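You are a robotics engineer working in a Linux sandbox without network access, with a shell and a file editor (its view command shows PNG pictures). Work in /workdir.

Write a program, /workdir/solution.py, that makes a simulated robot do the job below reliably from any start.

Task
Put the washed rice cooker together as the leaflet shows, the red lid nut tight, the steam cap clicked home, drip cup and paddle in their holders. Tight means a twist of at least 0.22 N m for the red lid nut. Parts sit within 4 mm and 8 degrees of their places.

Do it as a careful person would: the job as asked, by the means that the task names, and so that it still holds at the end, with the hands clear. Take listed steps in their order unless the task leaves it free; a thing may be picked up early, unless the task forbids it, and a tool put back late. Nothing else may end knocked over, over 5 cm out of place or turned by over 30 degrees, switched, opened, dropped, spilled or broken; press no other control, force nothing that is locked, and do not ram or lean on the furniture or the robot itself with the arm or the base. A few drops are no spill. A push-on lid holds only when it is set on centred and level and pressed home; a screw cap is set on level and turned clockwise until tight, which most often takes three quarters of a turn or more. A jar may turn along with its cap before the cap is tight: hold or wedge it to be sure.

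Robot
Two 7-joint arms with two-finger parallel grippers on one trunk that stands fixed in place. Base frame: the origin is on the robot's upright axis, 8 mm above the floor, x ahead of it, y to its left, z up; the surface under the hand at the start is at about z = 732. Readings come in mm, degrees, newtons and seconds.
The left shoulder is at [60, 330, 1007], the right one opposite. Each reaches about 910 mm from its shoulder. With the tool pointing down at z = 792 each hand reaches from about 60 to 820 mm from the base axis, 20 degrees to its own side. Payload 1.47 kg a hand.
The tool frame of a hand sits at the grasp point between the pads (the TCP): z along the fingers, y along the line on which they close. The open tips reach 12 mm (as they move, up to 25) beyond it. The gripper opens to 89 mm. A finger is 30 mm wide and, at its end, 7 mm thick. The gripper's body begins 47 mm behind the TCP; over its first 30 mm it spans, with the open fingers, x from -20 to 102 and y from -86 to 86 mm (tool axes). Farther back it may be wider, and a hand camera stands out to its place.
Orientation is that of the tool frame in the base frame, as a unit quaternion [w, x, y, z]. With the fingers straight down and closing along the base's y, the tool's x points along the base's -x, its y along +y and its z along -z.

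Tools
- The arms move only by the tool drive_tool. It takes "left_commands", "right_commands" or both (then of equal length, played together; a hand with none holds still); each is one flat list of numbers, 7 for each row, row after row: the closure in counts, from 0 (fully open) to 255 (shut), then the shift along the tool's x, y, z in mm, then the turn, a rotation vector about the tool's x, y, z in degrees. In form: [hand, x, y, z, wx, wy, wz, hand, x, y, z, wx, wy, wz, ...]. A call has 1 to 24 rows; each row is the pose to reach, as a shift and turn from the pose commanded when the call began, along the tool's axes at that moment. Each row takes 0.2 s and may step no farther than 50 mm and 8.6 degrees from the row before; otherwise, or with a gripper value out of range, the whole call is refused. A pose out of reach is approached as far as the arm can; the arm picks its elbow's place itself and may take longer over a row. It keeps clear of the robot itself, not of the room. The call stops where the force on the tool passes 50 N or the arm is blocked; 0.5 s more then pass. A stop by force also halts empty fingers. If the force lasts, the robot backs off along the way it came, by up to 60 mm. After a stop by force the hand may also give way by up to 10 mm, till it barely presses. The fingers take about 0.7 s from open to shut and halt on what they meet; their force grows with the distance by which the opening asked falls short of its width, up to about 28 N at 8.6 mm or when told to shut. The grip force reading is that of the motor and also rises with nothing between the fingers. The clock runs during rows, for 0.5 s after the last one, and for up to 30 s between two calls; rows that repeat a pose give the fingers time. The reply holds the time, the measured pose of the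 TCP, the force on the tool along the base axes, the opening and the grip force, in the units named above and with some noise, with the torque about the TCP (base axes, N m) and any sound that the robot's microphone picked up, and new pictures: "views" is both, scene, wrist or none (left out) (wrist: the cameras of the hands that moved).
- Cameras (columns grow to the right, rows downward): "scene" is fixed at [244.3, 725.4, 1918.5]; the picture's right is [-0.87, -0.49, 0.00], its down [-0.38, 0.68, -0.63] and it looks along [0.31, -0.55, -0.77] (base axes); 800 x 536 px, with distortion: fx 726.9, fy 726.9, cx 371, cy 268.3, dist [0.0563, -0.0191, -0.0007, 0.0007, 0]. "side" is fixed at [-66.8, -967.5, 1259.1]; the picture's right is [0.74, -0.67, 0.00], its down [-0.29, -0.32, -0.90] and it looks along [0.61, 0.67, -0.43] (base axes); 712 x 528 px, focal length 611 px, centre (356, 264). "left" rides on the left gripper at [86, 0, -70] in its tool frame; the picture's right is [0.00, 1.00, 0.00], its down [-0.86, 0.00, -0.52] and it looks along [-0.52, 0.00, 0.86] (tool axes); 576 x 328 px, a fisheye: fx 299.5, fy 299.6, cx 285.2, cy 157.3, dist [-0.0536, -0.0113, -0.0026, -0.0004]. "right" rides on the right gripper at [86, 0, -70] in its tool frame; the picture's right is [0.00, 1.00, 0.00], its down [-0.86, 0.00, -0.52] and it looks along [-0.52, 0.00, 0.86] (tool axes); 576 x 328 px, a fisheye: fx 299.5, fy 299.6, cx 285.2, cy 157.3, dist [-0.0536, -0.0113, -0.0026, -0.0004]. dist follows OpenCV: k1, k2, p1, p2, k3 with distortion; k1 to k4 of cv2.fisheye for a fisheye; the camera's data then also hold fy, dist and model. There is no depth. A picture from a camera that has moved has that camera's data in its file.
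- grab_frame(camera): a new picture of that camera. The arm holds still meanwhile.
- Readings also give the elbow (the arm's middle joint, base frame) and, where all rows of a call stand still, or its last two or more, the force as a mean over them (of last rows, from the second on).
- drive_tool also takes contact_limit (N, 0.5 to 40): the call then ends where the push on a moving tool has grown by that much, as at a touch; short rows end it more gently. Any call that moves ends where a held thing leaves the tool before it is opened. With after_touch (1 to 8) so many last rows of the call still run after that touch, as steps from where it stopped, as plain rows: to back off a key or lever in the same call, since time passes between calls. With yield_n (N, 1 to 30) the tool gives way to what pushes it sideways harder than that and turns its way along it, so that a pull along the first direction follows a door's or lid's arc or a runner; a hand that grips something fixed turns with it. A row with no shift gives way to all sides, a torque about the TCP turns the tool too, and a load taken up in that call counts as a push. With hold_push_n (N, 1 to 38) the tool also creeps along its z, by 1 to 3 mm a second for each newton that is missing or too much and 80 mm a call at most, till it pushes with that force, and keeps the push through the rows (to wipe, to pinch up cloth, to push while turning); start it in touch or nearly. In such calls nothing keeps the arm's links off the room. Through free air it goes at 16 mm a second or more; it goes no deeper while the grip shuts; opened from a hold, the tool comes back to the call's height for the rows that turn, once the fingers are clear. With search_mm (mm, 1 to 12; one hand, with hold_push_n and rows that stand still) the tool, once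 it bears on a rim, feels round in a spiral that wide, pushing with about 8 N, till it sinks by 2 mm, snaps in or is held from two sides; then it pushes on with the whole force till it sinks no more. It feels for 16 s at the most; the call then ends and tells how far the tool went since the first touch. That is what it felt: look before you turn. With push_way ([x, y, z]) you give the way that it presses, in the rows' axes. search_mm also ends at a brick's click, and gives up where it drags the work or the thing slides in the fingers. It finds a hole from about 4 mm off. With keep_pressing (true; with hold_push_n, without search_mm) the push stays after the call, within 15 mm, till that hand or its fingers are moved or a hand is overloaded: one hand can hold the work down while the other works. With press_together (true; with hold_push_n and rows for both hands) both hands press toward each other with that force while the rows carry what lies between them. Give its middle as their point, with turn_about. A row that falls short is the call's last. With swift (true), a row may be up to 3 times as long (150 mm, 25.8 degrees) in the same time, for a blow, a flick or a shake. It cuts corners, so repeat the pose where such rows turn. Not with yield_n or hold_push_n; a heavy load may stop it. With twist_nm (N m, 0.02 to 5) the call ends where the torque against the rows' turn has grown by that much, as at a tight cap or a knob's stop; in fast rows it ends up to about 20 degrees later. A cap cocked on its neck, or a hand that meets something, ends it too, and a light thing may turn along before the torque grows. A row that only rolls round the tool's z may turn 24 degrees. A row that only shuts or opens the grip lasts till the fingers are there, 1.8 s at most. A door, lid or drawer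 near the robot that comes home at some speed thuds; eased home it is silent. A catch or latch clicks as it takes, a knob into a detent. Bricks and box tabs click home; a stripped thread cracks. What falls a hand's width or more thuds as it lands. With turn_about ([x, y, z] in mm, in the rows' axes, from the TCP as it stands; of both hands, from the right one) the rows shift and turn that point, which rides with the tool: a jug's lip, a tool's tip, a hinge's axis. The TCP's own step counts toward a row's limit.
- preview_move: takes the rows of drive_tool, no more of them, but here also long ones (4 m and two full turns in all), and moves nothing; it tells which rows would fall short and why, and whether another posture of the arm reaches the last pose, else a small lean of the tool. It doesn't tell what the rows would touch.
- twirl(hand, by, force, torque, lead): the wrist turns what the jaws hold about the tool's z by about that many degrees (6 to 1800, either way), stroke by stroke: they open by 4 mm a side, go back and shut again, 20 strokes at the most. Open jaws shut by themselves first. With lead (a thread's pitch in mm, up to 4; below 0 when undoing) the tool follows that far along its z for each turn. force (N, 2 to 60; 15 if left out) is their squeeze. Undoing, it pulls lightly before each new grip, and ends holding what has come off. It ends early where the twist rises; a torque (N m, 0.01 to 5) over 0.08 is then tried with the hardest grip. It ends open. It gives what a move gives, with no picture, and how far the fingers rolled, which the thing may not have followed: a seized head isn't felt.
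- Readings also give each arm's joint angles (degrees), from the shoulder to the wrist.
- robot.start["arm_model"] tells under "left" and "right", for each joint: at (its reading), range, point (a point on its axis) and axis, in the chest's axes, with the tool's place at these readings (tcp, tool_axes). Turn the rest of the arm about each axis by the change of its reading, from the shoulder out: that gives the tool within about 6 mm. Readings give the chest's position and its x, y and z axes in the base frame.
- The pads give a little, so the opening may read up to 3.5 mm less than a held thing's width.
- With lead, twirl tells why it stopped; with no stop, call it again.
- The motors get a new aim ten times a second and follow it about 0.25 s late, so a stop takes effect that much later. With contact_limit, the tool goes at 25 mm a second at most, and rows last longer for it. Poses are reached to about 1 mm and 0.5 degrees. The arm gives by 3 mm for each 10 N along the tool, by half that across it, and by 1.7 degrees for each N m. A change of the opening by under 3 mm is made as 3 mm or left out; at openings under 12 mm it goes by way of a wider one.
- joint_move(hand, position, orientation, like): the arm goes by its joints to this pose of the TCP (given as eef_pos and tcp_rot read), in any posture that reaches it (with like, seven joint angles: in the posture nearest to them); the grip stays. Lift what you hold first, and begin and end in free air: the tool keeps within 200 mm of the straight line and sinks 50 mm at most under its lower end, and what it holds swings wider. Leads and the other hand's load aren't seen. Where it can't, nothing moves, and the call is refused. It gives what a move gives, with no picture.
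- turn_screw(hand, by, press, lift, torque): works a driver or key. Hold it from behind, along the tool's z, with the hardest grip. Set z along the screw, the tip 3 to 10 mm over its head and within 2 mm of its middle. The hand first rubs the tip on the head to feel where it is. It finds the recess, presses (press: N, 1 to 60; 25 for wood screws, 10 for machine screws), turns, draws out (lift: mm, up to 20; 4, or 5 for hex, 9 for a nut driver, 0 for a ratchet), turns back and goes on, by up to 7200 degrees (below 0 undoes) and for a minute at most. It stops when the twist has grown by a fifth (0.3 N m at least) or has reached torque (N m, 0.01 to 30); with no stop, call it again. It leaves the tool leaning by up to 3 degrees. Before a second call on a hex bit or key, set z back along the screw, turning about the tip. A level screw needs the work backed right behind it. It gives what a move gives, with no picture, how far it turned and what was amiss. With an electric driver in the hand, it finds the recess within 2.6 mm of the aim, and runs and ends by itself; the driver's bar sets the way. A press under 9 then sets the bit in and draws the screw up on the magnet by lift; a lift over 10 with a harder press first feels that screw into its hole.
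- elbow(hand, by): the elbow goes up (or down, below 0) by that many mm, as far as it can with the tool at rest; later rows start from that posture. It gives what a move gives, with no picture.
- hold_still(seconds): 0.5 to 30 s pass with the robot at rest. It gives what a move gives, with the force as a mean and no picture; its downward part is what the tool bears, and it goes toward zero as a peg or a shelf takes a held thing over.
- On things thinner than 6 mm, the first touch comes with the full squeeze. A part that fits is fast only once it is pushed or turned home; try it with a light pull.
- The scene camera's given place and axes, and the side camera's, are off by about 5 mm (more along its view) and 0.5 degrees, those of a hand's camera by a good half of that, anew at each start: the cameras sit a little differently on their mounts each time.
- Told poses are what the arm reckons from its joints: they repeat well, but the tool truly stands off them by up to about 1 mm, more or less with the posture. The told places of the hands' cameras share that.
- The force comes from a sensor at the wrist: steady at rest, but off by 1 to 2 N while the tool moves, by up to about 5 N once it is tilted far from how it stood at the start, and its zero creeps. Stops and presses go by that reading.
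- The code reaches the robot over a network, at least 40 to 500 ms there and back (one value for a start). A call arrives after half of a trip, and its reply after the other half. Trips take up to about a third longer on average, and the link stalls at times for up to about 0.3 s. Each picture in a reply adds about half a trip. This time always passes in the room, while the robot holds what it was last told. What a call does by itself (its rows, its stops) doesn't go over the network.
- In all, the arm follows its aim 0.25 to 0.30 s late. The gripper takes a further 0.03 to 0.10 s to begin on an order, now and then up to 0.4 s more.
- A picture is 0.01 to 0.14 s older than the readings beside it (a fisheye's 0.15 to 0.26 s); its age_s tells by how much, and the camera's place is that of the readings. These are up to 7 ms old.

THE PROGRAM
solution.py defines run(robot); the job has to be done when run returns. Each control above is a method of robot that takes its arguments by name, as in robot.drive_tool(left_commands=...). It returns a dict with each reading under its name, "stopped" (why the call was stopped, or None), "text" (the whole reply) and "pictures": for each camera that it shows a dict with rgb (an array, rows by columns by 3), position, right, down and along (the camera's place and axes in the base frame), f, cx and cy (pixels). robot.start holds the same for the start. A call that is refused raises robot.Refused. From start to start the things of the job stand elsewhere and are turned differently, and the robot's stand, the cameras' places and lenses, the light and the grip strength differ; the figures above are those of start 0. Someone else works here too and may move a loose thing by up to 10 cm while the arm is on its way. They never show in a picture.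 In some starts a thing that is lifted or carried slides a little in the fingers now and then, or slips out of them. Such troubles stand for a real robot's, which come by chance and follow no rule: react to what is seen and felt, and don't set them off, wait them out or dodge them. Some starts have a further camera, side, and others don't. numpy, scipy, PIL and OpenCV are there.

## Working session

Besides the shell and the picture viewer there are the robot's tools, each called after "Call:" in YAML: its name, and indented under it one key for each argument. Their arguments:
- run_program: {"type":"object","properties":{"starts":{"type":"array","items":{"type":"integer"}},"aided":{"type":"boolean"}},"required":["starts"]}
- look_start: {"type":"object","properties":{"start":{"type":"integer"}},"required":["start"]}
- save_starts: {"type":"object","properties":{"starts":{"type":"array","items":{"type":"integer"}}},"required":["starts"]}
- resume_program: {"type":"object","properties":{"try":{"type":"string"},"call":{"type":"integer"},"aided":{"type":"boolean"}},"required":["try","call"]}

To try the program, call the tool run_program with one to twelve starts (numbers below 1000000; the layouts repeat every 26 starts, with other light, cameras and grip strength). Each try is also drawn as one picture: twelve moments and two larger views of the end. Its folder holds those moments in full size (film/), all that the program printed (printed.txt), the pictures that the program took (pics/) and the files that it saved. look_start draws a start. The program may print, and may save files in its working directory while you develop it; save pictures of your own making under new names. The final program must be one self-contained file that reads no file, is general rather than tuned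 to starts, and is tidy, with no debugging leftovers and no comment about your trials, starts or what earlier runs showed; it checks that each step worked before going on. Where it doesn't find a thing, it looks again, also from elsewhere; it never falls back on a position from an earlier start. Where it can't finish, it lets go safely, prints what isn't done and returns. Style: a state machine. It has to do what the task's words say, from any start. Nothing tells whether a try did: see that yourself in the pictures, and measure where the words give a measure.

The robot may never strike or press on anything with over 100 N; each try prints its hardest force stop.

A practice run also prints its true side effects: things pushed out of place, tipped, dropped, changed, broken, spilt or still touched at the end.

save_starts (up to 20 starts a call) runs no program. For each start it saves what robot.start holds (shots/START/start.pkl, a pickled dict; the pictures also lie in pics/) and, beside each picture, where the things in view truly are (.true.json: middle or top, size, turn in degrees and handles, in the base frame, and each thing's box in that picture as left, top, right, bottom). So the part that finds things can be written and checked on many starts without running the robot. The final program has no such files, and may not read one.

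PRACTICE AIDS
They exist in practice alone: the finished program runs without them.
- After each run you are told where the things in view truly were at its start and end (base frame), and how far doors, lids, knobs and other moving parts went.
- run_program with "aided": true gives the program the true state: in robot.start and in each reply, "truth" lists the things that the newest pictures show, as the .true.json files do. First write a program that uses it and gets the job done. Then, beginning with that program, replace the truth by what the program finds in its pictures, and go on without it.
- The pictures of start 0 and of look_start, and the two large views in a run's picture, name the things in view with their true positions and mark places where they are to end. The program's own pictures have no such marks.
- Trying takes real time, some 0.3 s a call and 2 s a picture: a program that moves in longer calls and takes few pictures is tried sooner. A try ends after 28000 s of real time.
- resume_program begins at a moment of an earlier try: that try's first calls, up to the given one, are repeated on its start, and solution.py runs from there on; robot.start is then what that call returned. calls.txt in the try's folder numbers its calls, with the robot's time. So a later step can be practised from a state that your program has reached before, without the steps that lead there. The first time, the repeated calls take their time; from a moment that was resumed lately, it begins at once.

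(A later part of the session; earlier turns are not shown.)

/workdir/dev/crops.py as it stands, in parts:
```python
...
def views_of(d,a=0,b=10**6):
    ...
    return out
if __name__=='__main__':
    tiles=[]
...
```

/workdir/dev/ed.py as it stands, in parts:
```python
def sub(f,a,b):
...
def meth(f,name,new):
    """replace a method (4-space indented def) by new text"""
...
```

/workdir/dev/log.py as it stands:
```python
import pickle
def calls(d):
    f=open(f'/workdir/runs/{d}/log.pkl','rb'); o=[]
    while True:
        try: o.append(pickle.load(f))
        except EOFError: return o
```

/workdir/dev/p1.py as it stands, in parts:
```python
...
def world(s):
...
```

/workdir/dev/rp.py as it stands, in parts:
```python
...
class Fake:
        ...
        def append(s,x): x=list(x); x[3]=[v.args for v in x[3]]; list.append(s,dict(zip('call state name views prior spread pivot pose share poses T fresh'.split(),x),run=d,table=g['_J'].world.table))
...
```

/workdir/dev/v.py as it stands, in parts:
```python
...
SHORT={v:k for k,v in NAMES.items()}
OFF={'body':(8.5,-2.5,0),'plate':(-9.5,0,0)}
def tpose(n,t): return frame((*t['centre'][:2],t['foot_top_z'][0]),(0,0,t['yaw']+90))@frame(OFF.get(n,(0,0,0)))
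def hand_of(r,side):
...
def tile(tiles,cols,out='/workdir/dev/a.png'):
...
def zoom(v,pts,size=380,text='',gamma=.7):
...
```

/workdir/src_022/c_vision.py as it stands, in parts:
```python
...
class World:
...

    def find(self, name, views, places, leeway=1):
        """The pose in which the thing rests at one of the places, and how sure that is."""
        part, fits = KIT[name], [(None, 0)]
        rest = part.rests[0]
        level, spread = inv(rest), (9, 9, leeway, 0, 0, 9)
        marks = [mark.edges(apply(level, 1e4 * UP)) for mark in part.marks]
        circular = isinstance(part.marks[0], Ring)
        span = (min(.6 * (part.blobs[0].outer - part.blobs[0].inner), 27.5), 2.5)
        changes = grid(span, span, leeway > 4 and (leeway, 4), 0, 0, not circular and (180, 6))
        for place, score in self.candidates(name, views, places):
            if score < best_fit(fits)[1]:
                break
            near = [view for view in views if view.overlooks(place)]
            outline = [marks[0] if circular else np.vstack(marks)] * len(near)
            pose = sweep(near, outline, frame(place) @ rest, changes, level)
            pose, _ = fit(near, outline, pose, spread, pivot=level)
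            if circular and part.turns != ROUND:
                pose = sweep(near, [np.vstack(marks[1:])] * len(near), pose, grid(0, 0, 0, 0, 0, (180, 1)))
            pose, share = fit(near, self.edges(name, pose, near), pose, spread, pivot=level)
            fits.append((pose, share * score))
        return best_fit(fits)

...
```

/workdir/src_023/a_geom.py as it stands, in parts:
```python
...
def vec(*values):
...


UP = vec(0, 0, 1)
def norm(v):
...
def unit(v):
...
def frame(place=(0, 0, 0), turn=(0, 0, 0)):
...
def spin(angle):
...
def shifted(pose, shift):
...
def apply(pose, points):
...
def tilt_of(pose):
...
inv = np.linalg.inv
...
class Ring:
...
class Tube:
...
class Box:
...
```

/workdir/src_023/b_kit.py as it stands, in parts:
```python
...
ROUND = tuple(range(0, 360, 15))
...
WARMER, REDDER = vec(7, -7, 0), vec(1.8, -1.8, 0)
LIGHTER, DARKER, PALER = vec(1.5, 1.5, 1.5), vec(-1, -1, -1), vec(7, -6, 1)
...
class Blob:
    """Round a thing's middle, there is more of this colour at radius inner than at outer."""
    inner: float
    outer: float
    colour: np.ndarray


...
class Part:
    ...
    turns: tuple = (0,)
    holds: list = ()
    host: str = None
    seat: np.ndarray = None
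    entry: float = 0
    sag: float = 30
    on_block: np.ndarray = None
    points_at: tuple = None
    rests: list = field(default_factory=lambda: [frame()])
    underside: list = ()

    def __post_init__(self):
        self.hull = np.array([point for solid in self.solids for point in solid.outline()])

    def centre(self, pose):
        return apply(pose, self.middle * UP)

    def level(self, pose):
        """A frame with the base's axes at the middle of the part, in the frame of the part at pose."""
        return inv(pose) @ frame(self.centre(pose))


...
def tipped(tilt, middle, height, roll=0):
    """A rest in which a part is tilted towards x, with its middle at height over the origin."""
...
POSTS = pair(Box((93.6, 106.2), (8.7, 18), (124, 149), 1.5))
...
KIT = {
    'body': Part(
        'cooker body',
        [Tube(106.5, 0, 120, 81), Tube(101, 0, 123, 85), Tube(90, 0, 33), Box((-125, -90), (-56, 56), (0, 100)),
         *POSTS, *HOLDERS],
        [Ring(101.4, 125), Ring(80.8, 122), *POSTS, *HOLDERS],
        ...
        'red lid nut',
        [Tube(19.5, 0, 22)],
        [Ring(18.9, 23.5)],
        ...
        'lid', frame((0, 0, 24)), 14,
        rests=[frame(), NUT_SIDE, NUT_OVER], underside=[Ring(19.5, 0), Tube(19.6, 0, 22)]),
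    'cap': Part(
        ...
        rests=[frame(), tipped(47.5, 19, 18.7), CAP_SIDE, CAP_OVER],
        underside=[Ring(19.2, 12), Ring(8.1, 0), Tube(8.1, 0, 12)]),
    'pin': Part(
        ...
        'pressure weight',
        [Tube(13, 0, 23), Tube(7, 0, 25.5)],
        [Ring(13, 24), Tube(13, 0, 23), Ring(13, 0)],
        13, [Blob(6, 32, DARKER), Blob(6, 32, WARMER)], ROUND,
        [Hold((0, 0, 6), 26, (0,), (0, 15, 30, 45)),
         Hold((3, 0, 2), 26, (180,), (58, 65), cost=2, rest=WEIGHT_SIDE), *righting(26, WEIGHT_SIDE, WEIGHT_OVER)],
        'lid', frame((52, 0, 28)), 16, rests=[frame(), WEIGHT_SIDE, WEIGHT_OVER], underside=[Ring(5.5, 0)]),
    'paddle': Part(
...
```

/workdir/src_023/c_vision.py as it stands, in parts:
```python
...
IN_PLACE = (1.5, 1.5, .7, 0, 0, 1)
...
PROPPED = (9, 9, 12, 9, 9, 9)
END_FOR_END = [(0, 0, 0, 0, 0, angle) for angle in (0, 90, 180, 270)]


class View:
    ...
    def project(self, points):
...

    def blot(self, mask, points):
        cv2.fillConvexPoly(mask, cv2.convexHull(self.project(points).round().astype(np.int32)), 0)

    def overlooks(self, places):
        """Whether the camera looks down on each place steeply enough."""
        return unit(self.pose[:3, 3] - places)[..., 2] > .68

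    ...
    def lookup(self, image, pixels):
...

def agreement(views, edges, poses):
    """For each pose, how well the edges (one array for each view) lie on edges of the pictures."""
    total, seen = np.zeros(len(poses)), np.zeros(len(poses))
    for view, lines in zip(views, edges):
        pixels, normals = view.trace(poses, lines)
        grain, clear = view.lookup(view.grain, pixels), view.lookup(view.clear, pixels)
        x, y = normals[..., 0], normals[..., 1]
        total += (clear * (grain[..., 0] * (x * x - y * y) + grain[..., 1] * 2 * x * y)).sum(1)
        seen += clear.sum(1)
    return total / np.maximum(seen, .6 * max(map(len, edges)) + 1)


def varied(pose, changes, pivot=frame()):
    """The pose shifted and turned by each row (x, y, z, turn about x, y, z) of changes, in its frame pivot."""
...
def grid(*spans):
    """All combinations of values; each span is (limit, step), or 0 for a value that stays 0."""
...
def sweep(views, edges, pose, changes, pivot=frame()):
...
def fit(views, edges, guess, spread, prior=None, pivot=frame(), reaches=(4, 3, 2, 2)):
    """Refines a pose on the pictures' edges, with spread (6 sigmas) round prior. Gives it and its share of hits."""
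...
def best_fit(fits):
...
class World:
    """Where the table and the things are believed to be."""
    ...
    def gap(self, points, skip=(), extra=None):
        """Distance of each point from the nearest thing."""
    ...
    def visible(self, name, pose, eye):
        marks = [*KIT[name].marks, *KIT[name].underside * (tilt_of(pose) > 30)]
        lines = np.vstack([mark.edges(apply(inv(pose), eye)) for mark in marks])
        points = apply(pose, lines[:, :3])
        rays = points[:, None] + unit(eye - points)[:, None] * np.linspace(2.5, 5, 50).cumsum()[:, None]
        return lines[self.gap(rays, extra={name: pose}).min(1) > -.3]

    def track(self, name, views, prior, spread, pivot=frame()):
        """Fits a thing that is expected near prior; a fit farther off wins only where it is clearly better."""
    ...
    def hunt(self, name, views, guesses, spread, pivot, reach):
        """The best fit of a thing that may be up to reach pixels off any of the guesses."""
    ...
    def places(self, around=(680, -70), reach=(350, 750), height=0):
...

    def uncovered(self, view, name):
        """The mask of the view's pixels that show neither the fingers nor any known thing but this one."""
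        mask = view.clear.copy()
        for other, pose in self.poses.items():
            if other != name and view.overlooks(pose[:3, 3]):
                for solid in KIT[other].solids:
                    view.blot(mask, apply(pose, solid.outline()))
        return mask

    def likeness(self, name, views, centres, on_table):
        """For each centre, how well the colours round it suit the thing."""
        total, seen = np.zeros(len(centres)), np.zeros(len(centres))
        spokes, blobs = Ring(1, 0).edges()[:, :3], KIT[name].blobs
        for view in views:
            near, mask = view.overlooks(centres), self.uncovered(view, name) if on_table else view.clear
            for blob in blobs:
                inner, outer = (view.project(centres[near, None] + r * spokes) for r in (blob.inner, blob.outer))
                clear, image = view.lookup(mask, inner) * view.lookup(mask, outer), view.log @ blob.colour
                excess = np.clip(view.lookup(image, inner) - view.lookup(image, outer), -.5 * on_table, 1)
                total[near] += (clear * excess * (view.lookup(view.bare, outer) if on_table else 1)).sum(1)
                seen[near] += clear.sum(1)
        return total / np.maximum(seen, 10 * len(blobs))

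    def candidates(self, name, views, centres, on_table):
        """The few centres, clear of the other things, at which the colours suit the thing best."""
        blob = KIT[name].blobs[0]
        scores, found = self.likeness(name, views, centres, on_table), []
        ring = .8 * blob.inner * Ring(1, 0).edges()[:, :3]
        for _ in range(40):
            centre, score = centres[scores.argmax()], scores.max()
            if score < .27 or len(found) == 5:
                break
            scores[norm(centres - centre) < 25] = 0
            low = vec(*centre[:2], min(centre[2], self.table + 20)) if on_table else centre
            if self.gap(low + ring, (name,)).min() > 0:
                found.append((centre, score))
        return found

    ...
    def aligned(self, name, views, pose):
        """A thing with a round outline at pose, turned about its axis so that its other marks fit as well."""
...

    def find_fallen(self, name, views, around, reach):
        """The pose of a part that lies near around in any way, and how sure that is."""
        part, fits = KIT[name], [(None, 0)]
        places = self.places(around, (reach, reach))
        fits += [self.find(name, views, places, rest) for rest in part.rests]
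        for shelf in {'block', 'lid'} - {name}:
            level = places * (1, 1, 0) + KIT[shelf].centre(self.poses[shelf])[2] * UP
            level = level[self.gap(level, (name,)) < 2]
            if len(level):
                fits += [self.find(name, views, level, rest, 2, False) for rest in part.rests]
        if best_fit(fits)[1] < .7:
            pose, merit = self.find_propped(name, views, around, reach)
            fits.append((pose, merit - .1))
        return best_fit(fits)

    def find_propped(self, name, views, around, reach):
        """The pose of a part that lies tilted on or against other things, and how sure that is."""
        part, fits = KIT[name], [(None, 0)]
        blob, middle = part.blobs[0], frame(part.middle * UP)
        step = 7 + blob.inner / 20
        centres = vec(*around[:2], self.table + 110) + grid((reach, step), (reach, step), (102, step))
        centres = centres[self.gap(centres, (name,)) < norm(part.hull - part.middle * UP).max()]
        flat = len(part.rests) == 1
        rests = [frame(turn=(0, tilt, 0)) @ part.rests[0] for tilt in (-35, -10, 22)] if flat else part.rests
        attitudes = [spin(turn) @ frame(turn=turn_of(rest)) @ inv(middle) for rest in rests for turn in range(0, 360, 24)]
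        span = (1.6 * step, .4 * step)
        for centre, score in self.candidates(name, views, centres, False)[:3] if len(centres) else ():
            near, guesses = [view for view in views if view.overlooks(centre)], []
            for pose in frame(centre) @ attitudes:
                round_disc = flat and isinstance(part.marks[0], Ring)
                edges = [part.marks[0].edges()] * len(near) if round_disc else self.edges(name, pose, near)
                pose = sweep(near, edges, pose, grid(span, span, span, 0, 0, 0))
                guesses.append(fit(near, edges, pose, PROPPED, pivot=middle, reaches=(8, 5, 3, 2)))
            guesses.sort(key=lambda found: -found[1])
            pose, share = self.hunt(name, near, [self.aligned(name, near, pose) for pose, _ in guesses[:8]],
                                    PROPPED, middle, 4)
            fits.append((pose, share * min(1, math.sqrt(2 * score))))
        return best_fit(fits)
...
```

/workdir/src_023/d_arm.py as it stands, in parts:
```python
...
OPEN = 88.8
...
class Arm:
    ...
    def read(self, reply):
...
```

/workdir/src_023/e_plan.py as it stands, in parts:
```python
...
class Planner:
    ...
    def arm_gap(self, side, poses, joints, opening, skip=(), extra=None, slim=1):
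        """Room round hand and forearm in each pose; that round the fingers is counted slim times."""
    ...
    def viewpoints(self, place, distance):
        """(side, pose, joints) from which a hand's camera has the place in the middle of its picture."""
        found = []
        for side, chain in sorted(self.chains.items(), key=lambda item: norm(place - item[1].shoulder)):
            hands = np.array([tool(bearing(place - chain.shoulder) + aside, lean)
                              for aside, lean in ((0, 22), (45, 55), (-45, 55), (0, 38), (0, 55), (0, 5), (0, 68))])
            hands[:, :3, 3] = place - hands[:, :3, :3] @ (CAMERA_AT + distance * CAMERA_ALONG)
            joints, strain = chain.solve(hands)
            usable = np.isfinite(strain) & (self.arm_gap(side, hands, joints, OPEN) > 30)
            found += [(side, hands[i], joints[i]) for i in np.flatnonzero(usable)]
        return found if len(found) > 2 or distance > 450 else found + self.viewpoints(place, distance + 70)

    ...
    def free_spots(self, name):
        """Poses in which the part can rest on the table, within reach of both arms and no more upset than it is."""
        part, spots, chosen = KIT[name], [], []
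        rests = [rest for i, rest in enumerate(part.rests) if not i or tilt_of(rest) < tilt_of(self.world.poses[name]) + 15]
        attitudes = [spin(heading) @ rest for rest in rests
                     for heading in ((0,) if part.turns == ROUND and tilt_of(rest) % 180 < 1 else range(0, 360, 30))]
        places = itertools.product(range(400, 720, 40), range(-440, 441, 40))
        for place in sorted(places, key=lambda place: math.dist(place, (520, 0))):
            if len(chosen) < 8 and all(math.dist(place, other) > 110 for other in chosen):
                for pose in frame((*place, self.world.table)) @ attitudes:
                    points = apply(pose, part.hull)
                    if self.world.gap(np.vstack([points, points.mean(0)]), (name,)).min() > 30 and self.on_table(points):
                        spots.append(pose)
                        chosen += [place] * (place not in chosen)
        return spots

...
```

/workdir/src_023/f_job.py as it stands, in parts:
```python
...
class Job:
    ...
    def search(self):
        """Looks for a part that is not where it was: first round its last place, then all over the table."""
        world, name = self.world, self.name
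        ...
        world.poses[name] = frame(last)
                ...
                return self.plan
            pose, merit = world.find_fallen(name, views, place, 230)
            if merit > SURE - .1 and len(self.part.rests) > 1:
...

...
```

```bash
cd /workdir/dev; python - <<'E'
from ed import *
sub('b','''    """Round a thing's middle, there is more of this colour at radius inner than at outer."""
    inner: float
    outer: float
    colour: np.ndarray
''','''    """Round a thing's middle, there is more colour at radius inner than at outer; its solids from first on have it."""
    inner: float
    outer: float
    colour: np.ndarray
    first: int = 0
''')
sub('b',"[Tube(19.5, 0, 22)],","[Tube(19.8, 6, 23), Tube(13.7, 0, 6)],")
sub('b',"underside=[Ring(19.5, 0), Tube(19.6, 0, 22)]","underside=[Ring(20, 6), Ring(13.7, 0), Tube(20, 6, 22)]")
sub('b',"[Tube(13, 0, 23), Tube(7, 0, 25.5)],","[Tube(13, 0, 17), Tube(13, 17, 23.5), Tube(7, 17, 25.5)],")
sub('b',"Blob(6, 32, DARKER), Blob(6, 32, WARMER)","Blob(6, 32, DARKER, 1), Blob(6, 32, WARMER)")
sub('b',"underside=[Ring(5.5, 0)]","underside=[Ring(13.1, 17)]")
sub('b','''for point in solid.outline()])

''','''for point in solid.outline()])
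        self.radius = norm(self.hull - self.middle * UP).max()

''')
sub('c','''def agreement(views''','''class Patch:
    """A view's pixels round a centre, and how far each of them has the colours of a part."""

    def __init__(self, view, mask, part, centre):
        width = 2 * part.radius + 26
        size = int(min(width / .7, 220))
        self.view, self.part = view, part
        self.zoom = size * norm(centre - view.pose[:3, 3]) / (view.focal[0] * width)
        self.offset = size / 2 - self.zoom * view.project(centre)
        mask, log = (cv2.warpAffine(image, np.c_[self.zoom * np.eye(2), self.offset], (size, size))
                     for image in (mask, view.log))
        self.mask = mask > 0
        self.ends = np.cumsum([len(solid.outline()) for solid in part.solids])[:-1]
        self.colours = []
        for blob in part.blobs if self.mask.any() else ():
            values = log[self.mask] @ blob.colour
            ground, peak = np.percentile(values, (35, 96))
            self.colours.append(np.clip((values - ground) / max(peak - ground, .7) * 3 - 1, 0, 1))

    def overlap(self, pose):
        """How many pixels lie both in the part's silhouette and its colours, and how many in either."""
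        corners = self.view.project(apply(pose, self.part.hull)) * self.zoom + self.offset
        outlines = [cv2.convexHull(points) for points in np.split(corners.round().astype(np.int32), self.ends)]
        counts = np.zeros(2)
        for blob, colour in zip(self.part.blobs, self.colours):
            shape = np.zeros(self.mask.shape, np.uint8)
            for outline in outlines[blob.first:]:
                cv2.fillConvexPoly(shape, outline, 1)
            shape = shape[self.mask]
            counts += colour @ shape * vec(1, -1) + (0, colour.sum() + shape.sum())
        return counts


def resemblance(patches, pose):
    both, either = sum(patch.overlap(pose) for patch in patches)
    return both / (either + 100)


def climb(patches, pose, steps):
    """Shifts and turns a part by the steps (6 sizes, base axes) for as long as its silhouettes fit better."""
    best, steps = resemblance(patches, pose), np.diag(steps)[np.flatnonzero(steps)]
    for _ in range(6):
        before = best
        for step in np.r_[steps, -steps]:
            trial = varied(pose, [step], patches[0].part.level(pose))[0]
            pose, best = best_fit([(pose, best), (trial, resemblance(patches, trial))])
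        if best == before:
            break
    return pose, best


def agreement(views''')
sub('c','''    def blot(self, mask, points):
        cv2.fillConvexPoly(mask, cv2.convexHull(self.project(points).round().astype(np.int32)), 0)''','''    def blot(self, mask, points, value=0):
        cv2.fillConvexPoly(mask, cv2.convexHull(self.project(points).round().astype(np.int32)), value)''')
sub('c','''        points = apply(pose, lines[:, :3])
        rays = points[:, None] + unit(eye - points)[:, None] * np.linspace(2.5, 5, 50).cumsum()[:, None]
        return lines[self.gap(rays, extra={name: pose}).min(1) > -.3]
''','''        return lines[self.in_sight(apply(pose, lines[:, :3]), eye, extra={name: pose})]

    def in_sight(self, points, eye, skip=(), extra=None):
        rays = points[..., None, :] + unit(eye - points)[..., None, :] * np.linspace(2.5, 5, 50).cumsum()[:, None]
        return self.gap(rays, skip, extra).min(-1) > -.3
''')
meth('c','uncovered','''
    def uncovered(self, view, name, plain):
        """The mask of the view's pixels that show no known thing but this one, or the flat tops of the plain ones."""
        mask = view.clear.copy()
        for other in KIT:
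            if other != name and other in self.poses and view.overlooks(self.poses[other][:3, 3], .45):
                for i, solid in enumerate(KIT[other].solids):
                    view.blot(mask, apply(self.poses[other], solid.outline()), int(other in plain and i < 2))
        return mask * view.clear
''')
sub('c','''    def overlooks(self, places):''','''    def overlooks(self, places, steepness=.68):''')
sub('c','''[..., 2] > .68''','''[..., 2] > steepness''')
meth('c','likeness','''
    def likeness(self, name, views, masks, centres, on_table):
        """For each centre, how well the colours round it suit the thing."""
        total, seen = np.zeros(len(centres)), np.zeros(len(centres))
        spokes, blobs = Ring(1, 0).edges()[:, :3], KIT[name].blobs
        for view, mask in zip(views, masks):
            near = view.overlooks(centres, .68 if on_table else .45)
            for blob in blobs:
                inner, outer = (view.project(centres[near, None] + r * spokes) for r in (blob.inner, blob.outer))
                clear, image = view.lookup(mask, inner) * view.lookup(mask, outer), view.log @ blob.colour
                excess = np.clip(view.lookup(image, inner) - view.lookup(image, outer), -.5 * on_table, 1)
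                total[near] += (clear * excess * (view.lookup(view.bare, outer) if on_table else 1)).sum(1)
                seen[near] += clear.sum(1)
        return total / np.maximum(seen, (10 if on_table else 20) * len(blobs))
''')
sub('c','''    def candidates(self, name, views, centres, on_table):''','''    def candidates(self, name, views, masks, centres, on_table):''')
sub('c','''self.likeness(name, views, centres, on_table), []''','''self.likeness(name, views, masks, centres, on_table), []''')
meth('c','find','''
    def find(self, name, views, places, leeway=1):
        """The pose in which the thing stands upright at one of the places, and how sure that is."""
        part, fits = KIT[name], [(None, 0)]
        middle, spread = frame(part.middle * UP), (9, 9, leeway, 0, 0, 9)
        circular = isinstance(part.marks[0], Ring)
        outline = part.marks[0].edges() if circular else World().visible(name, frame(), 1e4 * UP)
        span = (min(.6 * (part.blobs[0].outer - part.blobs[0].inner), 27.5), 2.5)
        changes = grid(span, span, leeway > 4 and (leeway, 4), 0, 0, not circular and (180, 6))
        masks = [self.uncovered(view, name, ()) for view in views]
        for centre, score in self.candidates(name, views, masks, places + part.middle * UP, True):
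            if math.sqrt(score) < best_fit(fits)[1]:
                break
            near = [view for view in views if view.overlooks(centre)]
            pose = sweep(near, [outline] * len(near), frame(centre) @ inv(middle), changes)
            pose, _ = fit(near, [outline] * len(near), pose, spread)
            guesses = [self.aligned(name, near, pose)] if circular else [pose, pose @ spin(90)]
            pose, share = self.hunt(name, near, guesses, spread, middle, 4)
            fits.append((pose, share * math.sqrt(score)))
        return best_fit(fits)
''')
sub('c','''END_FOR_END = [(0, 0, 0, 0, 0, angle) for angle in (0, 90, 180, 270)]
''','')
meth('c','find_fallen','''
    def find_fallen(self, name, views, around, reach):
        """The pose of a part that lies near around in any way, and how sure that is."""
        part = KIT[name]
        step = 7 + part.blobs[0].inner / 20
        centres = vec(*around[:2], self.table + 108) + grid((reach, step), (reach, step), (102, step))
        centres = centres[self.leeway(centres, name) < part.radius]
        if part.rests:
            return self.find_tumbled(name, views, centres)
        fits = [self.find(name, views, self.places(around, (reach, reach)))]
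        if fits[0][1] < .7:
            pose, merit = self.find_propped(name, views, centres, step)
            fits.append((pose, merit - .1))
        return best_fit(fits)

    def leeway(self, points, name):
        """Distance of each point from the table or the nearest thing but this one."""
        return np.minimum(self.gap(points, (name,)), points[..., 2] - self.table)

    def find_tumbled(self, name, views, centres):
        """The pose of a small part near one of the centres, by its silhouettes, and how sure that is."""
        part, fits = KIT[name], [(None, 0)]
        masks = [self.uncovered(view, name, ('block', 'lid')) for view in views]
        for centre, _ in self.candidates(name, views, masks, centres, False):
            patches = [Patch(view, mask, part, centre) for view, mask in zip(views, masks)
                       if view.lookup(mask, view.project(centre)) and self.in_sight(centre, view.pose[:3, 3], (name,))]
            if len(patches) < 2:
                continue
            rough = [climb(patches, shifted(pose, centre - part.centre(pose)), (3, 3, 3, 0, 0, 0))
                     for pose in part.attitudes()]
            for pose, _ in sorted(rough, key=lambda found: -found[1])[:6]:
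                for steps in ((2, 2, 2, 0, 0, 8), (1, 1, 1, 0, 0, 3), (1, 1, 1, 5, 5, 3)):
                    pose, merit = climb(patches, pose, steps)
                    hover = abs(self.leeway(apply(pose, part.hull), name).min())
                    fits.append((pose, merit - .012 * steps[3] - np.clip(.015 * (hover - 2), 0, .15)))
        return best_fit(fits)
''')
meth('c','find_propped','''
    def find_propped(self, name, views, centres, step):
        """The pose of a large round part that lies tilted on or against other things, and how sure that is."""
        part, fits = KIT[name], [(None, 0)]
        middle, span = frame(part.middle * UP), (1.6 * step, .4 * step)
        attitudes = [spin(turn) @ tipped(tilt, part.middle, 0) for tilt in (-35, -10, 22) for turn in range(0, 360, 24)]
        for centre, score in self.candidates(name, views, [view.clear for view in views], centres, False)[:3]:
            near, guesses = [view for view in views if view.overlooks(centre, .45)], []
            edges = [part.marks[0].edges()] * len(near)
            for pose in frame(centre) @ attitudes:
                pose = sweep(near, edges, pose, grid(span, span, span, 0, 0, 0))
                guesses.append(fit(near, edges, pose, PROPPED, pivot=middle, reaches=(8, 5, 3, 2)))
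            guesses.sort(key=lambda found: -found[1])
            pose, share = self.hunt(name, near, [self.aligned(name, near, pose) for pose, _ in guesses[:8]],
                                    PROPPED, middle, 4)
            fits.append((pose, share * min(1, math.sqrt(2 * score))))
        return best_fit(fits)
''')
sub('b','''    rests: list = field(default_factory=lambda: [frame()])''','''    rests: list = ()''')
sub('b','''    def level(self, pose):''','''    def attitudes(self):
        """The ways in which the part can lie on the origin."""
        return [spin(heading) @ rest for rest in self.rests or [frame()]
                for heading in ((0,) if self.turns == ROUND and tilt_of(rest) % 180 < 1 else range(0, 360, 30))]

    def level(self, pose):''')
sub('e','''        rests = [rest for i, rest in enumerate(part.rests) if not i or tilt_of(rest) < tilt_of(self.world.poses[name]) + 15]
        attitudes = [spin(heading) @ rest for rest in rests
                     for heading in ((0,) if part.turns == ROUND and tilt_of(rest) % 180 < 1 else range(0, 360, 30))]
''','''        upset = max(tilt_of(self.world.poses[name]), tilt_of(part.attitudes()[0])) + 15
        attitudes = [pose for pose in part.attitudes() if tilt_of(pose) < upset]
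''')
sub('e','''            usable = np.isfinite(strain) & (self.arm_gap(side, hands, joints, OPEN) > 30)
''','''            usable = np.isfinite(strain) & (self.arm_gap(side, hands, joints, OPEN) > 30)
''')
E
cat > ft.py <<'E'
"""fallen-part finder on logged searches: python ft.py run ..."""
from v import *
from crops import views_of
import re
MID={'body':(-8.5,2.5,74.5),'plate':(9.5,0,26.5),'pot':(0,0,56),'insert':(0,0,31),'gasket':(0,0,7),'lid':(0,0,20),'nut':(0,0,12),'cap':(0,0,13),'pin':(0,0,15),'weight':(0,0,13),'paddle':(0,0,82.5),'cup':(0,0,24),'block':(0,0,21)}
def cases(d):
    f=f'cache/ft_{d}.pkl'; txt=open(f'/workdir/runs/{d}/printed.txt').read()
    S=re.findall(r"== (\w+) \['(\w+)'\] call (\d+)",txt); spans=[(n,int(c),int(S[i+1][2]) if i+1<len(S) else 10**6) for i,(k,n,c) in enumerate(S) if k=='search']
    from log import calls
    T={SHORT[t['name']]:t for t in calls(d)[0][2]['truth'] if t['name'] in SHORT}; V=views_of(d); seen=set()
    for v in V: T.update(v.T); v.A=dict(T)
    for n,a,b in spans:
        vs=[v for v in V if a<int(v.name)<=b]
        for i in range(0,min(len(vs),6),3):
            g=vs[i:i+3]; T=g[-1].A; key=(n,tuple(T[n]['centre']),tuple((g[0].pose[:3,3]/20).round()))
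            if key in seen or len(g)<2: continue
            seen.add(key); w=World(); w.table=T['body']['foot_top_z'][0]
            for m,t in T.items():
                if t['tilt']<10 and m!=n: w.poses[m]=frame((*t['centre'][:2],t['foot_top_z'][0]),(0,0,t['yaw']+90))@frame(-vec(*MID[m])*(1,1,0))
                elif m!=n: w.poses[m]=frame(t['centre'])@frame(-vec(*MID[m]))
            if 'block' not in w.poses:
                t=V[0].A['paddle']; w.poses['block']=frame((*t['centre'][:2],t['foot_top_z'][0]),(0,0,t['yaw']+90))@inv(KIT['paddle'].on_block)
            ax=g[0].pose; around=ax[:3,3]+ax[:3,2]*(w.table+20-ax[2,3])/ax[2,2]
            yield n,g,w,around,T[n]
if __name__=='__main__':
    tiles=[]; only=[a for a in sys.argv[1:] if a in KIT]
    for d in sys.argv[1:]:
        if d in KIT: continue
        for n,g,w,around,t in cases(d.replace('_','_start')):
            if only and n not in only: continue
            t0=time.time(); p,m=w.find_fallen(n,g,around,230); vis=sum(n in v.T and bool(v.lookup(v.clear,v.project(vec(*t['centre'])))) for v in g)
            e=None if p is None else apply(p,MID[n])-t['centre']
            print(d,g[0].name,n,'vis',vis,'dist %d'%norm(g[0].pose[:3,3]-t['centre']),'m %.2f'%m,e,p is not None and 'tilt %d/%d sh %.2f'%(tilt_of(p),t['tilt'],w.track(n,g,p,IN_PLACE,KIT[n].level(p))[1]),'%.1fs'%(time.time()-t0),flush=True)
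            if p is not None and m>.35:
                tiles+=[zoom(v,apply(p,w.edges(n,p,[v])[0][:,:3] if len(w.edges(n,p,[v])[0]) else KIT[n].hull),170,'%.2f'%m) for v in (g*2)[:3]]
    if tiles: tile(tiles[:54],9)
E
python ft.py 023_13 023_14 022_4
```

```text
023_13 320 cap vis 3 dist 365 m 0.86 [0.71 0.42 0.6 ] tilt 47/45 sh 0.67 1.7s
023_13 331 cap vis 2 dist 457 m 0.66 [157.18 258.99  58.8 ] tilt 47/45 sh 0.23 1.7s
023_13 342 cap vis 1 dist 461 m 0.42 [209.29 213.16 180.48] tilt 41/45 sh 0.10 1.2s
023_13 354 cap vis 0 dist 438 m 0.50 [152.44  30.1   -5.05] tilt 47/45 sh 0.43 1.7s
023_13 364 cap vis 1 dist 447 m 0.47 [219.28  78.92   9.55] tilt 47/45 sh 0.48 1.3s
023_13 374 cap vis 1 dist 424 m 0.54 [226.55  95.34  23.5 ] tilt 47/45 sh 0.47 2.2s
023_13 394 cap vis 3 dist 240 m 0.79 [4.54 1.24 1.6 ] tilt 47/45 sh 0.36 1.7s
023_13 483 pin vis 3 dist 386 m 0.81 [ 0.16 -0.27  0.84] tilt 83/83 sh 0.84 0.9s
023_13 494 pin vis 3 dist 232 m 0.81 [ 0.79 -0.48  0.84] tilt 83/83 sh 0.67 0.5s
023_13 555 weight vis 2 dist 402 m 0.46 [ 2.53 -5.73  2.3 ] tilt 89/90 sh 0.40 1.1s
023_13 564 weight vis 2 dist 410 m 0.49 [-0.19 -1.78 -5.  ] tilt 89/90 sh 0.49 1.1s
023_13 574 weight vis 1 dist 453 m 0.24 [309.21  -7.89  50.7 ] tilt 180/90 sh 0.21 1.4s
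023_13 583 weight vis 2 dist 527 m 0.21 [ 303.81 -100.01  162.8 ] tilt 89/90 sh 0.13 1.2s
023_13 614 weight vis 2 dist 434 m 0.57 [1.2  0.63 0.3 ] tilt 89/90 sh 0.93 1.7s
023_13 624 weight vis 3 dist 233 m 0.53 [ 0.92  0.78 -0.7 ] tilt 89/90 sh 0.64 1.8s
023_13 670 weight vis 3 dist 305 m 0.34 [-95.24 240.48 -32.4 ] tilt 89/0 sh 0.34 2.0s
023_13 682 weight vis 2 dist 349 m 0.43 [  -1.48 -120.31   44.5 ] tilt 152/0 sh 0.46 1.4s
023_13 692 weight vis 3 dist 308 m 0.36 [  30.22 -112.07   14.9 ] tilt 0/0 sh 0.52 1.9s
023_13 702 weight vis 3 dist 280 m 0.38 [ 63.96 -86.69  13.6 ] tilt 0/0 sh 0.56 1.2s
023_13 712 weight vis 3 dist 331 m 0.50 [  -1.13 -118.53    9.  ] tilt 179/0 sh 0.62 1.9s
023_13 721 weight vis 3 dist 262 m 0.50 [   5.17 -117.68  -19.9 ] tilt 0/0 sh 0.50 1.7s
023_13 731 weight vis 3 dist 312 m 0.41 [   1.97 -116.33    5.3 ] tilt 0/0 sh 0.50 2.3s
023_13 740 weight vis 3 dist 313 m 0.27 [-73.33 272.3  -23.8 ] tilt 89/0 sh 0.32 1.6s
023_14 46 pot vis 3 dist 286 m 0.85 [-0.01 -0.59 -0.35] tilt 0/0 sh 0.97 0.3s
023_14 240 nut vis 3 dist 367 m 0.68 [0.41 0.59 4.8 ] tilt 89/90 sh 0.77 1.7s
023_14 250 nut vis 3 dist 217 m 0.86 [ 0.87  0.44 -1.  ] tilt 89/90 sh 0.70 1.0s
023_14 265 nut vis 3 dist 334 m 0.86 [-0.21  0.04  3.45] tilt 89/90 sh 0.76 1.5s
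023_14 274 nut vis 3 dist 226 m 0.84 [0.51 0.41 1.  ] tilt 89/90 sh 0.76 1.0s
023_14 329 nut vis 3 dist 343 m 0.81 [ 0.4  -0.62  2.  ] tilt 89/90 sh 0.85 0.9s
023_14 338 nut vis 2 dist 382 m 0.83 [-0.69  2.54 -1.55] tilt 89/90 sh 0.66 1.0s
023_14 446 nut vis 0 dist 496 m 0.00 None False 0.5s
023_14 458 nut vis 3 dist 521 m 0.35 [  49.18 -177.62   86.2 ] tilt 89/90 sh 0.36 0.8s
023_14 474 nut vis 3 dist 556 m 0.21 [  69.79 -253.46  144.9 ] tilt 89/90 sh 0.31 2.2s
023_14 483 nut vis 2 dist 514 m 0.20 [  70.93 -206.38  146.9 ] tilt 89/90 sh 0.16 1.0s
023_14 494 nut vis 2 dist 510 m 0.33 [  70.34 -205.93  149.25] tilt 89/90 sh 0.16 1.0s
023_14 504 nut vis 2 dist 510 m 0.00 None False 0.4s
023_14 524 nut vis 3 dist 499 m 0.12 [ 110.7  -122.62  136.45] tilt 0/90 sh 0.08 0.9s
022_4 271 cap vis 1 dist 403 m 0.43 [100.78  93.9    8.3 ] tilt 89/180 sh 0.44 1.0s
022_4 282 cap vis 2 dist 351 m 0.87 [ 2.21 -1.32 -2.  ] tilt 180/180 sh 0.81 1.4s
022_4 321 cap vis 2 dist 352 m 0.85 [ 3.05 -0.36 -4.  ] tilt 179/180 sh 0.82 1.5s
```

View /workdir/dev/a.png

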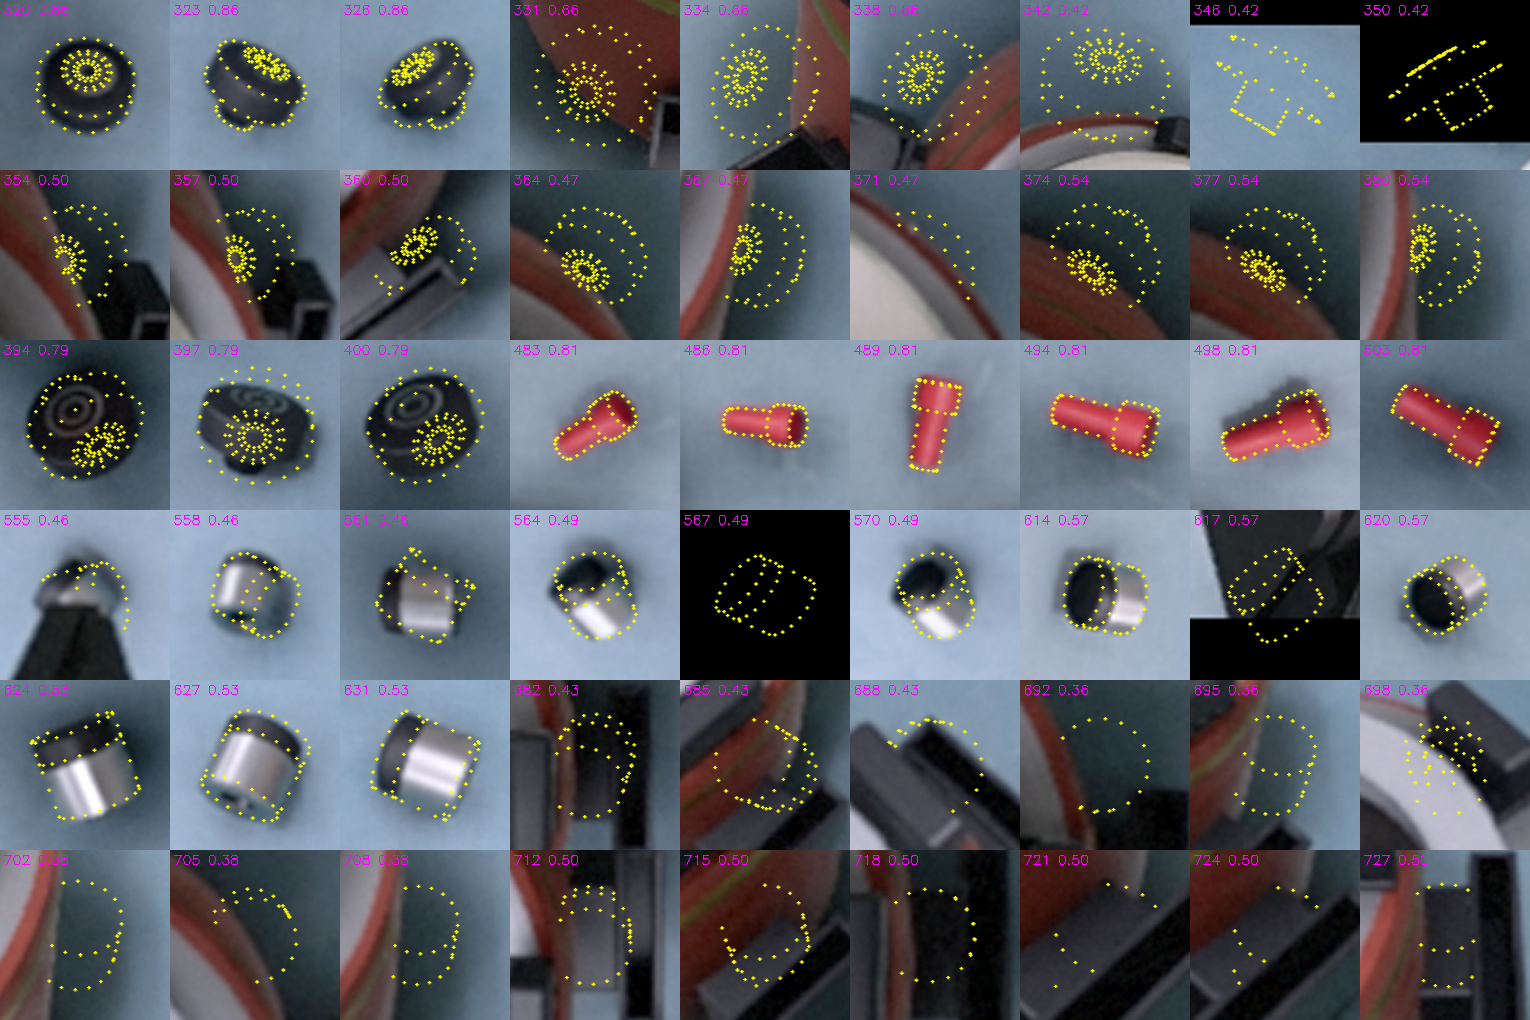

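```bash
cd /workdir/dev; python - <<'E'
from ed import *
sub('b',"underside=[Ring(19.2, 12), Ring(8.1, 0), Tube(8.1, 0, 12)]","underside=[Ring(19.2, 12), Tube(19.2, 12, 22), Ring(8.1, 0), Tube(8.1, 0, 12)]")
sub('b',"""Box((-125, -90), (-56, 56), (0, 100)),
         *POSTS""","""Box((-125, -90), (-56, 56), (0, 100)),
         Box((-20, 20), (-125, 115), (40, 66)), *POSTS""")
sub('c',"* 3 - 1, 0, 1))","* 4 - 1.8, 0, 1))")
meth('c','find_tumbled','''
    def find_tumbled(self, name, views, centres):
        """The pose of a small part near one of the centres, by its silhouettes and edges, and how sure that is."""
        part, fits = KIT[name], [(None, 0)]
        masks = {view: self.uncovered(view, name, ('block', 'lid')) for view in views}
        for centre, _ in self.candidates(name, views, masks.values(), centres, False):
            near = [view for view in views if view.lookup(masks[view], view.project(centre))
                    and self.in_sight(centre, view.pose[:3, 3], (name,))]
            patches = [Patch(view, masks[view], part, centre) for view in near]
            rough = [climb(patches, shifted(pose, centre - part.centre(pose)), (3, 3, 3, 0, 0, 0))
                     for pose in part.attitudes() * (len(near) > 1)]
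            for pose, _ in sorted(rough, key=lambda found: -found[1])[:10]:
                for steps, doubt in (((1.5, 1.5, 1.5, 0, 0, 6), 0), ((1.5, 1.5, 1.5, 6, 6, 6), .07)):
                    pose, _ = climb(patches, pose, steps)
                    edges = self.edges(name, pose, near)
                    pose, _ = fit(near, edges, pose, 2 * vec(*steps), pivot=part.level(pose), reaches=(5, 4, 3, 2, 2))
                    merit = math.sqrt(resemblance(patches, pose) * max(agreement(near, edges, pose[None])[0], 0) * 1.6)
                    hover = abs(self.leeway(apply(pose, part.hull), name).min())
                    fits.append((pose, merit - doubt - np.clip(.015 * (hover - 2), 0, .15)))
        return best_fit(fits)
''')
E
python ft.py 023_13 023_14 022_4 cap pin weight nut
```

```text
023_13 320 cap vis 3 dist 365 m 0.77 [ 0.48 -0.09  3.54] tilt 47/45 sh 0.70 3.8s
023_13 331 cap vis 2 dist 457 m 0.32 [136.6  282.64  20.51] tilt 47/45 sh 0.38 4.9s
023_13 342 cap vis 1 dist 461 m 0.09 [219.62 205.38 142.83] tilt 47/45 sh 0.09 1.4s
023_13 354 cap vis 0 dist 438 m 0.35 [164.55  45.24  23.13] tilt 90/45 sh 0.55 5.6s
023_13 364 cap vis 1 dist 447 m 0.48 [169.88  27.88   4.48] tilt 78/45 sh 0.46 3.9s
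023_13 374 cap vis 1 dist 424 m 0.61 [157.94  26.12  -4.55] tilt 89/45 sh 0.72 5.7s
023_13 394 cap vis 3 dist 240 m 0.85 [ 0.41 -1.23 -0.16] tilt 47/45 sh 0.73 5.0s
023_13 483 pin vis 3 dist 386 m 0.77 [ 1.11 -0.91  1.22] tilt 82/83 sh 0.85 2.2s
023_13 494 pin vis 3 dist 232 m 0.78 [ 0.51 -0.74  1.36] tilt 82/83 sh 0.72 1.1s
023_13 555 weight vis 2 dist 402 m 0.55 [-0.02 -1.49  0.91] tilt 89/90 sh 0.58 1.8s
023_13 564 weight vis 2 dist 410 m 0.56 [-0.31 -0.47 -2.54] tilt 89/90 sh 0.83 2.3s
023_13 574 weight vis 1 dist 453 m 0.26 [ 309.06 -112.09  143.43] tilt 0/90 sh 0.32 2.0s
023_13 583 weight vis 2 dist 527 m 0.16 [ 314.9  -107.6   161.66] tilt 179/90 sh 0.21 2.4s
023_13 614 weight vis 2 dist 434 m 0.76 [0.96 1.4  1.88] tilt 89/90 sh 0.94 3.8s
023_13 624 weight vis 3 dist 233 m 0.64 [-0.53 -0.12  0.32] tilt 90/90 sh 0.64 3.6s
023_13 670 weight vis 3 dist 305 m 0.30 [-99.35 233.16 -36.27] tilt 139/0 sh 0.62 3.3s
023_13 682 weight vis 2 dist 349 m 0.32 [  15.75 -130.67  -41.72] tilt 179/0 sh 0.74 3.2s
023_13 692 weight vis 3 dist 308 m 0.38 [  -0.81 -137.19  -41.54] tilt 89/0 sh 0.59 3.2s
023_13 702 weight vis 3 dist 280 m 0.36 [ 64.47 -90.74  12.25] tilt 0/0 sh 0.43 1.2s
023_13 712 weight vis 3 dist 331 m 0.25 [  29.15 -113.07   -1.6 ] tilt 179/0 sh 0.44 4.7s
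023_13 721 weight vis 3 dist 262 m 0.46 [ -13.93 -137.34  -48.63] tilt 90/0 sh 0.44 4.2s
023_13 731 weight vis 3 dist 312 m 0.25 [ 39.41 -93.56 -43.41] tilt 90/0 sh 0.70 5.8s
023_13 740 weight vis 3 dist 313 m 0.31 [-139.33  315.56  -16.18] tilt 179/0 sh 0.39 3.2s
023_14 240 nut vis 3 dist 367 m 0.69 [-0.39 -0.41  2.61] tilt 89/90 sh 0.79 4.7s
023_14 250 nut vis 3 dist 217 m 0.81 [-0.38 -0.29 -0.36] tilt 90/90 sh 0.76 3.0s
023_14 265 nut vis 3 dist 334 m 0.81 [-1.55 -0.21  3.57] tilt 90/90 sh 0.84 4.3s
023_14 274 nut vis 3 dist 226 m 0.82 [-1.08 -0.7   0.78] tilt 90/90 sh 0.78 3.1s
023_14 329 nut vis 3 dist 343 m 0.76 [ 0.4  -0.49  0.04] tilt 89/90 sh 0.86 2.1s
023_14 338 nut vis 2 dist 382 m 0.85 [-0.09  0.76 -0.81] tilt 89/90 sh 0.83 2.2s
023_14 446 nut vis 0 dist 496 m 0.00 None False 0.4s
023_14 458 nut vis 3 dist 521 m 0.34 [  56.88 -207.11  116.98] tilt 89/90 sh 0.34 1.6s
023_14 474 nut vis 3 dist 556 m 0.24 [ 107.12 -131.63  126.45] tilt 143/90 sh 0.24 4.0s
023_14 483 nut vis 2 dist 514 m 0.21 [  69.39 -210.37  148.  ] tilt 108/90 sh 0.29 1.8s
023_14 494 nut vis 2 dist 510 m 0.18 [  72.45 -204.12  153.23] tilt 92/90 sh 0.24 1.9s
023_14 504 nut vis 2 dist 510 m 0.00 None False 0.7s
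023_14 524 nut vis 3 dist 499 m 0.15 [ 119.81 -135.04  146.85] tilt 90/90 sh 0.17 2.9s
022_4 271 cap vis 1 dist 403 m 0.52 [143.62 103.19   9.93] tilt 77/180 sh 0.48 2.7s
022_4 282 cap vis 2 dist 351 m 0.93 [ 2.34 -0.68 -2.54] tilt 179/180 sh 0.79 3.9s
022_4 321 cap vis 2 dist 352 m 0.88 [ 1.38 -0.58 -3.43] tilt 179/180 sh 0.80 4.5s
```

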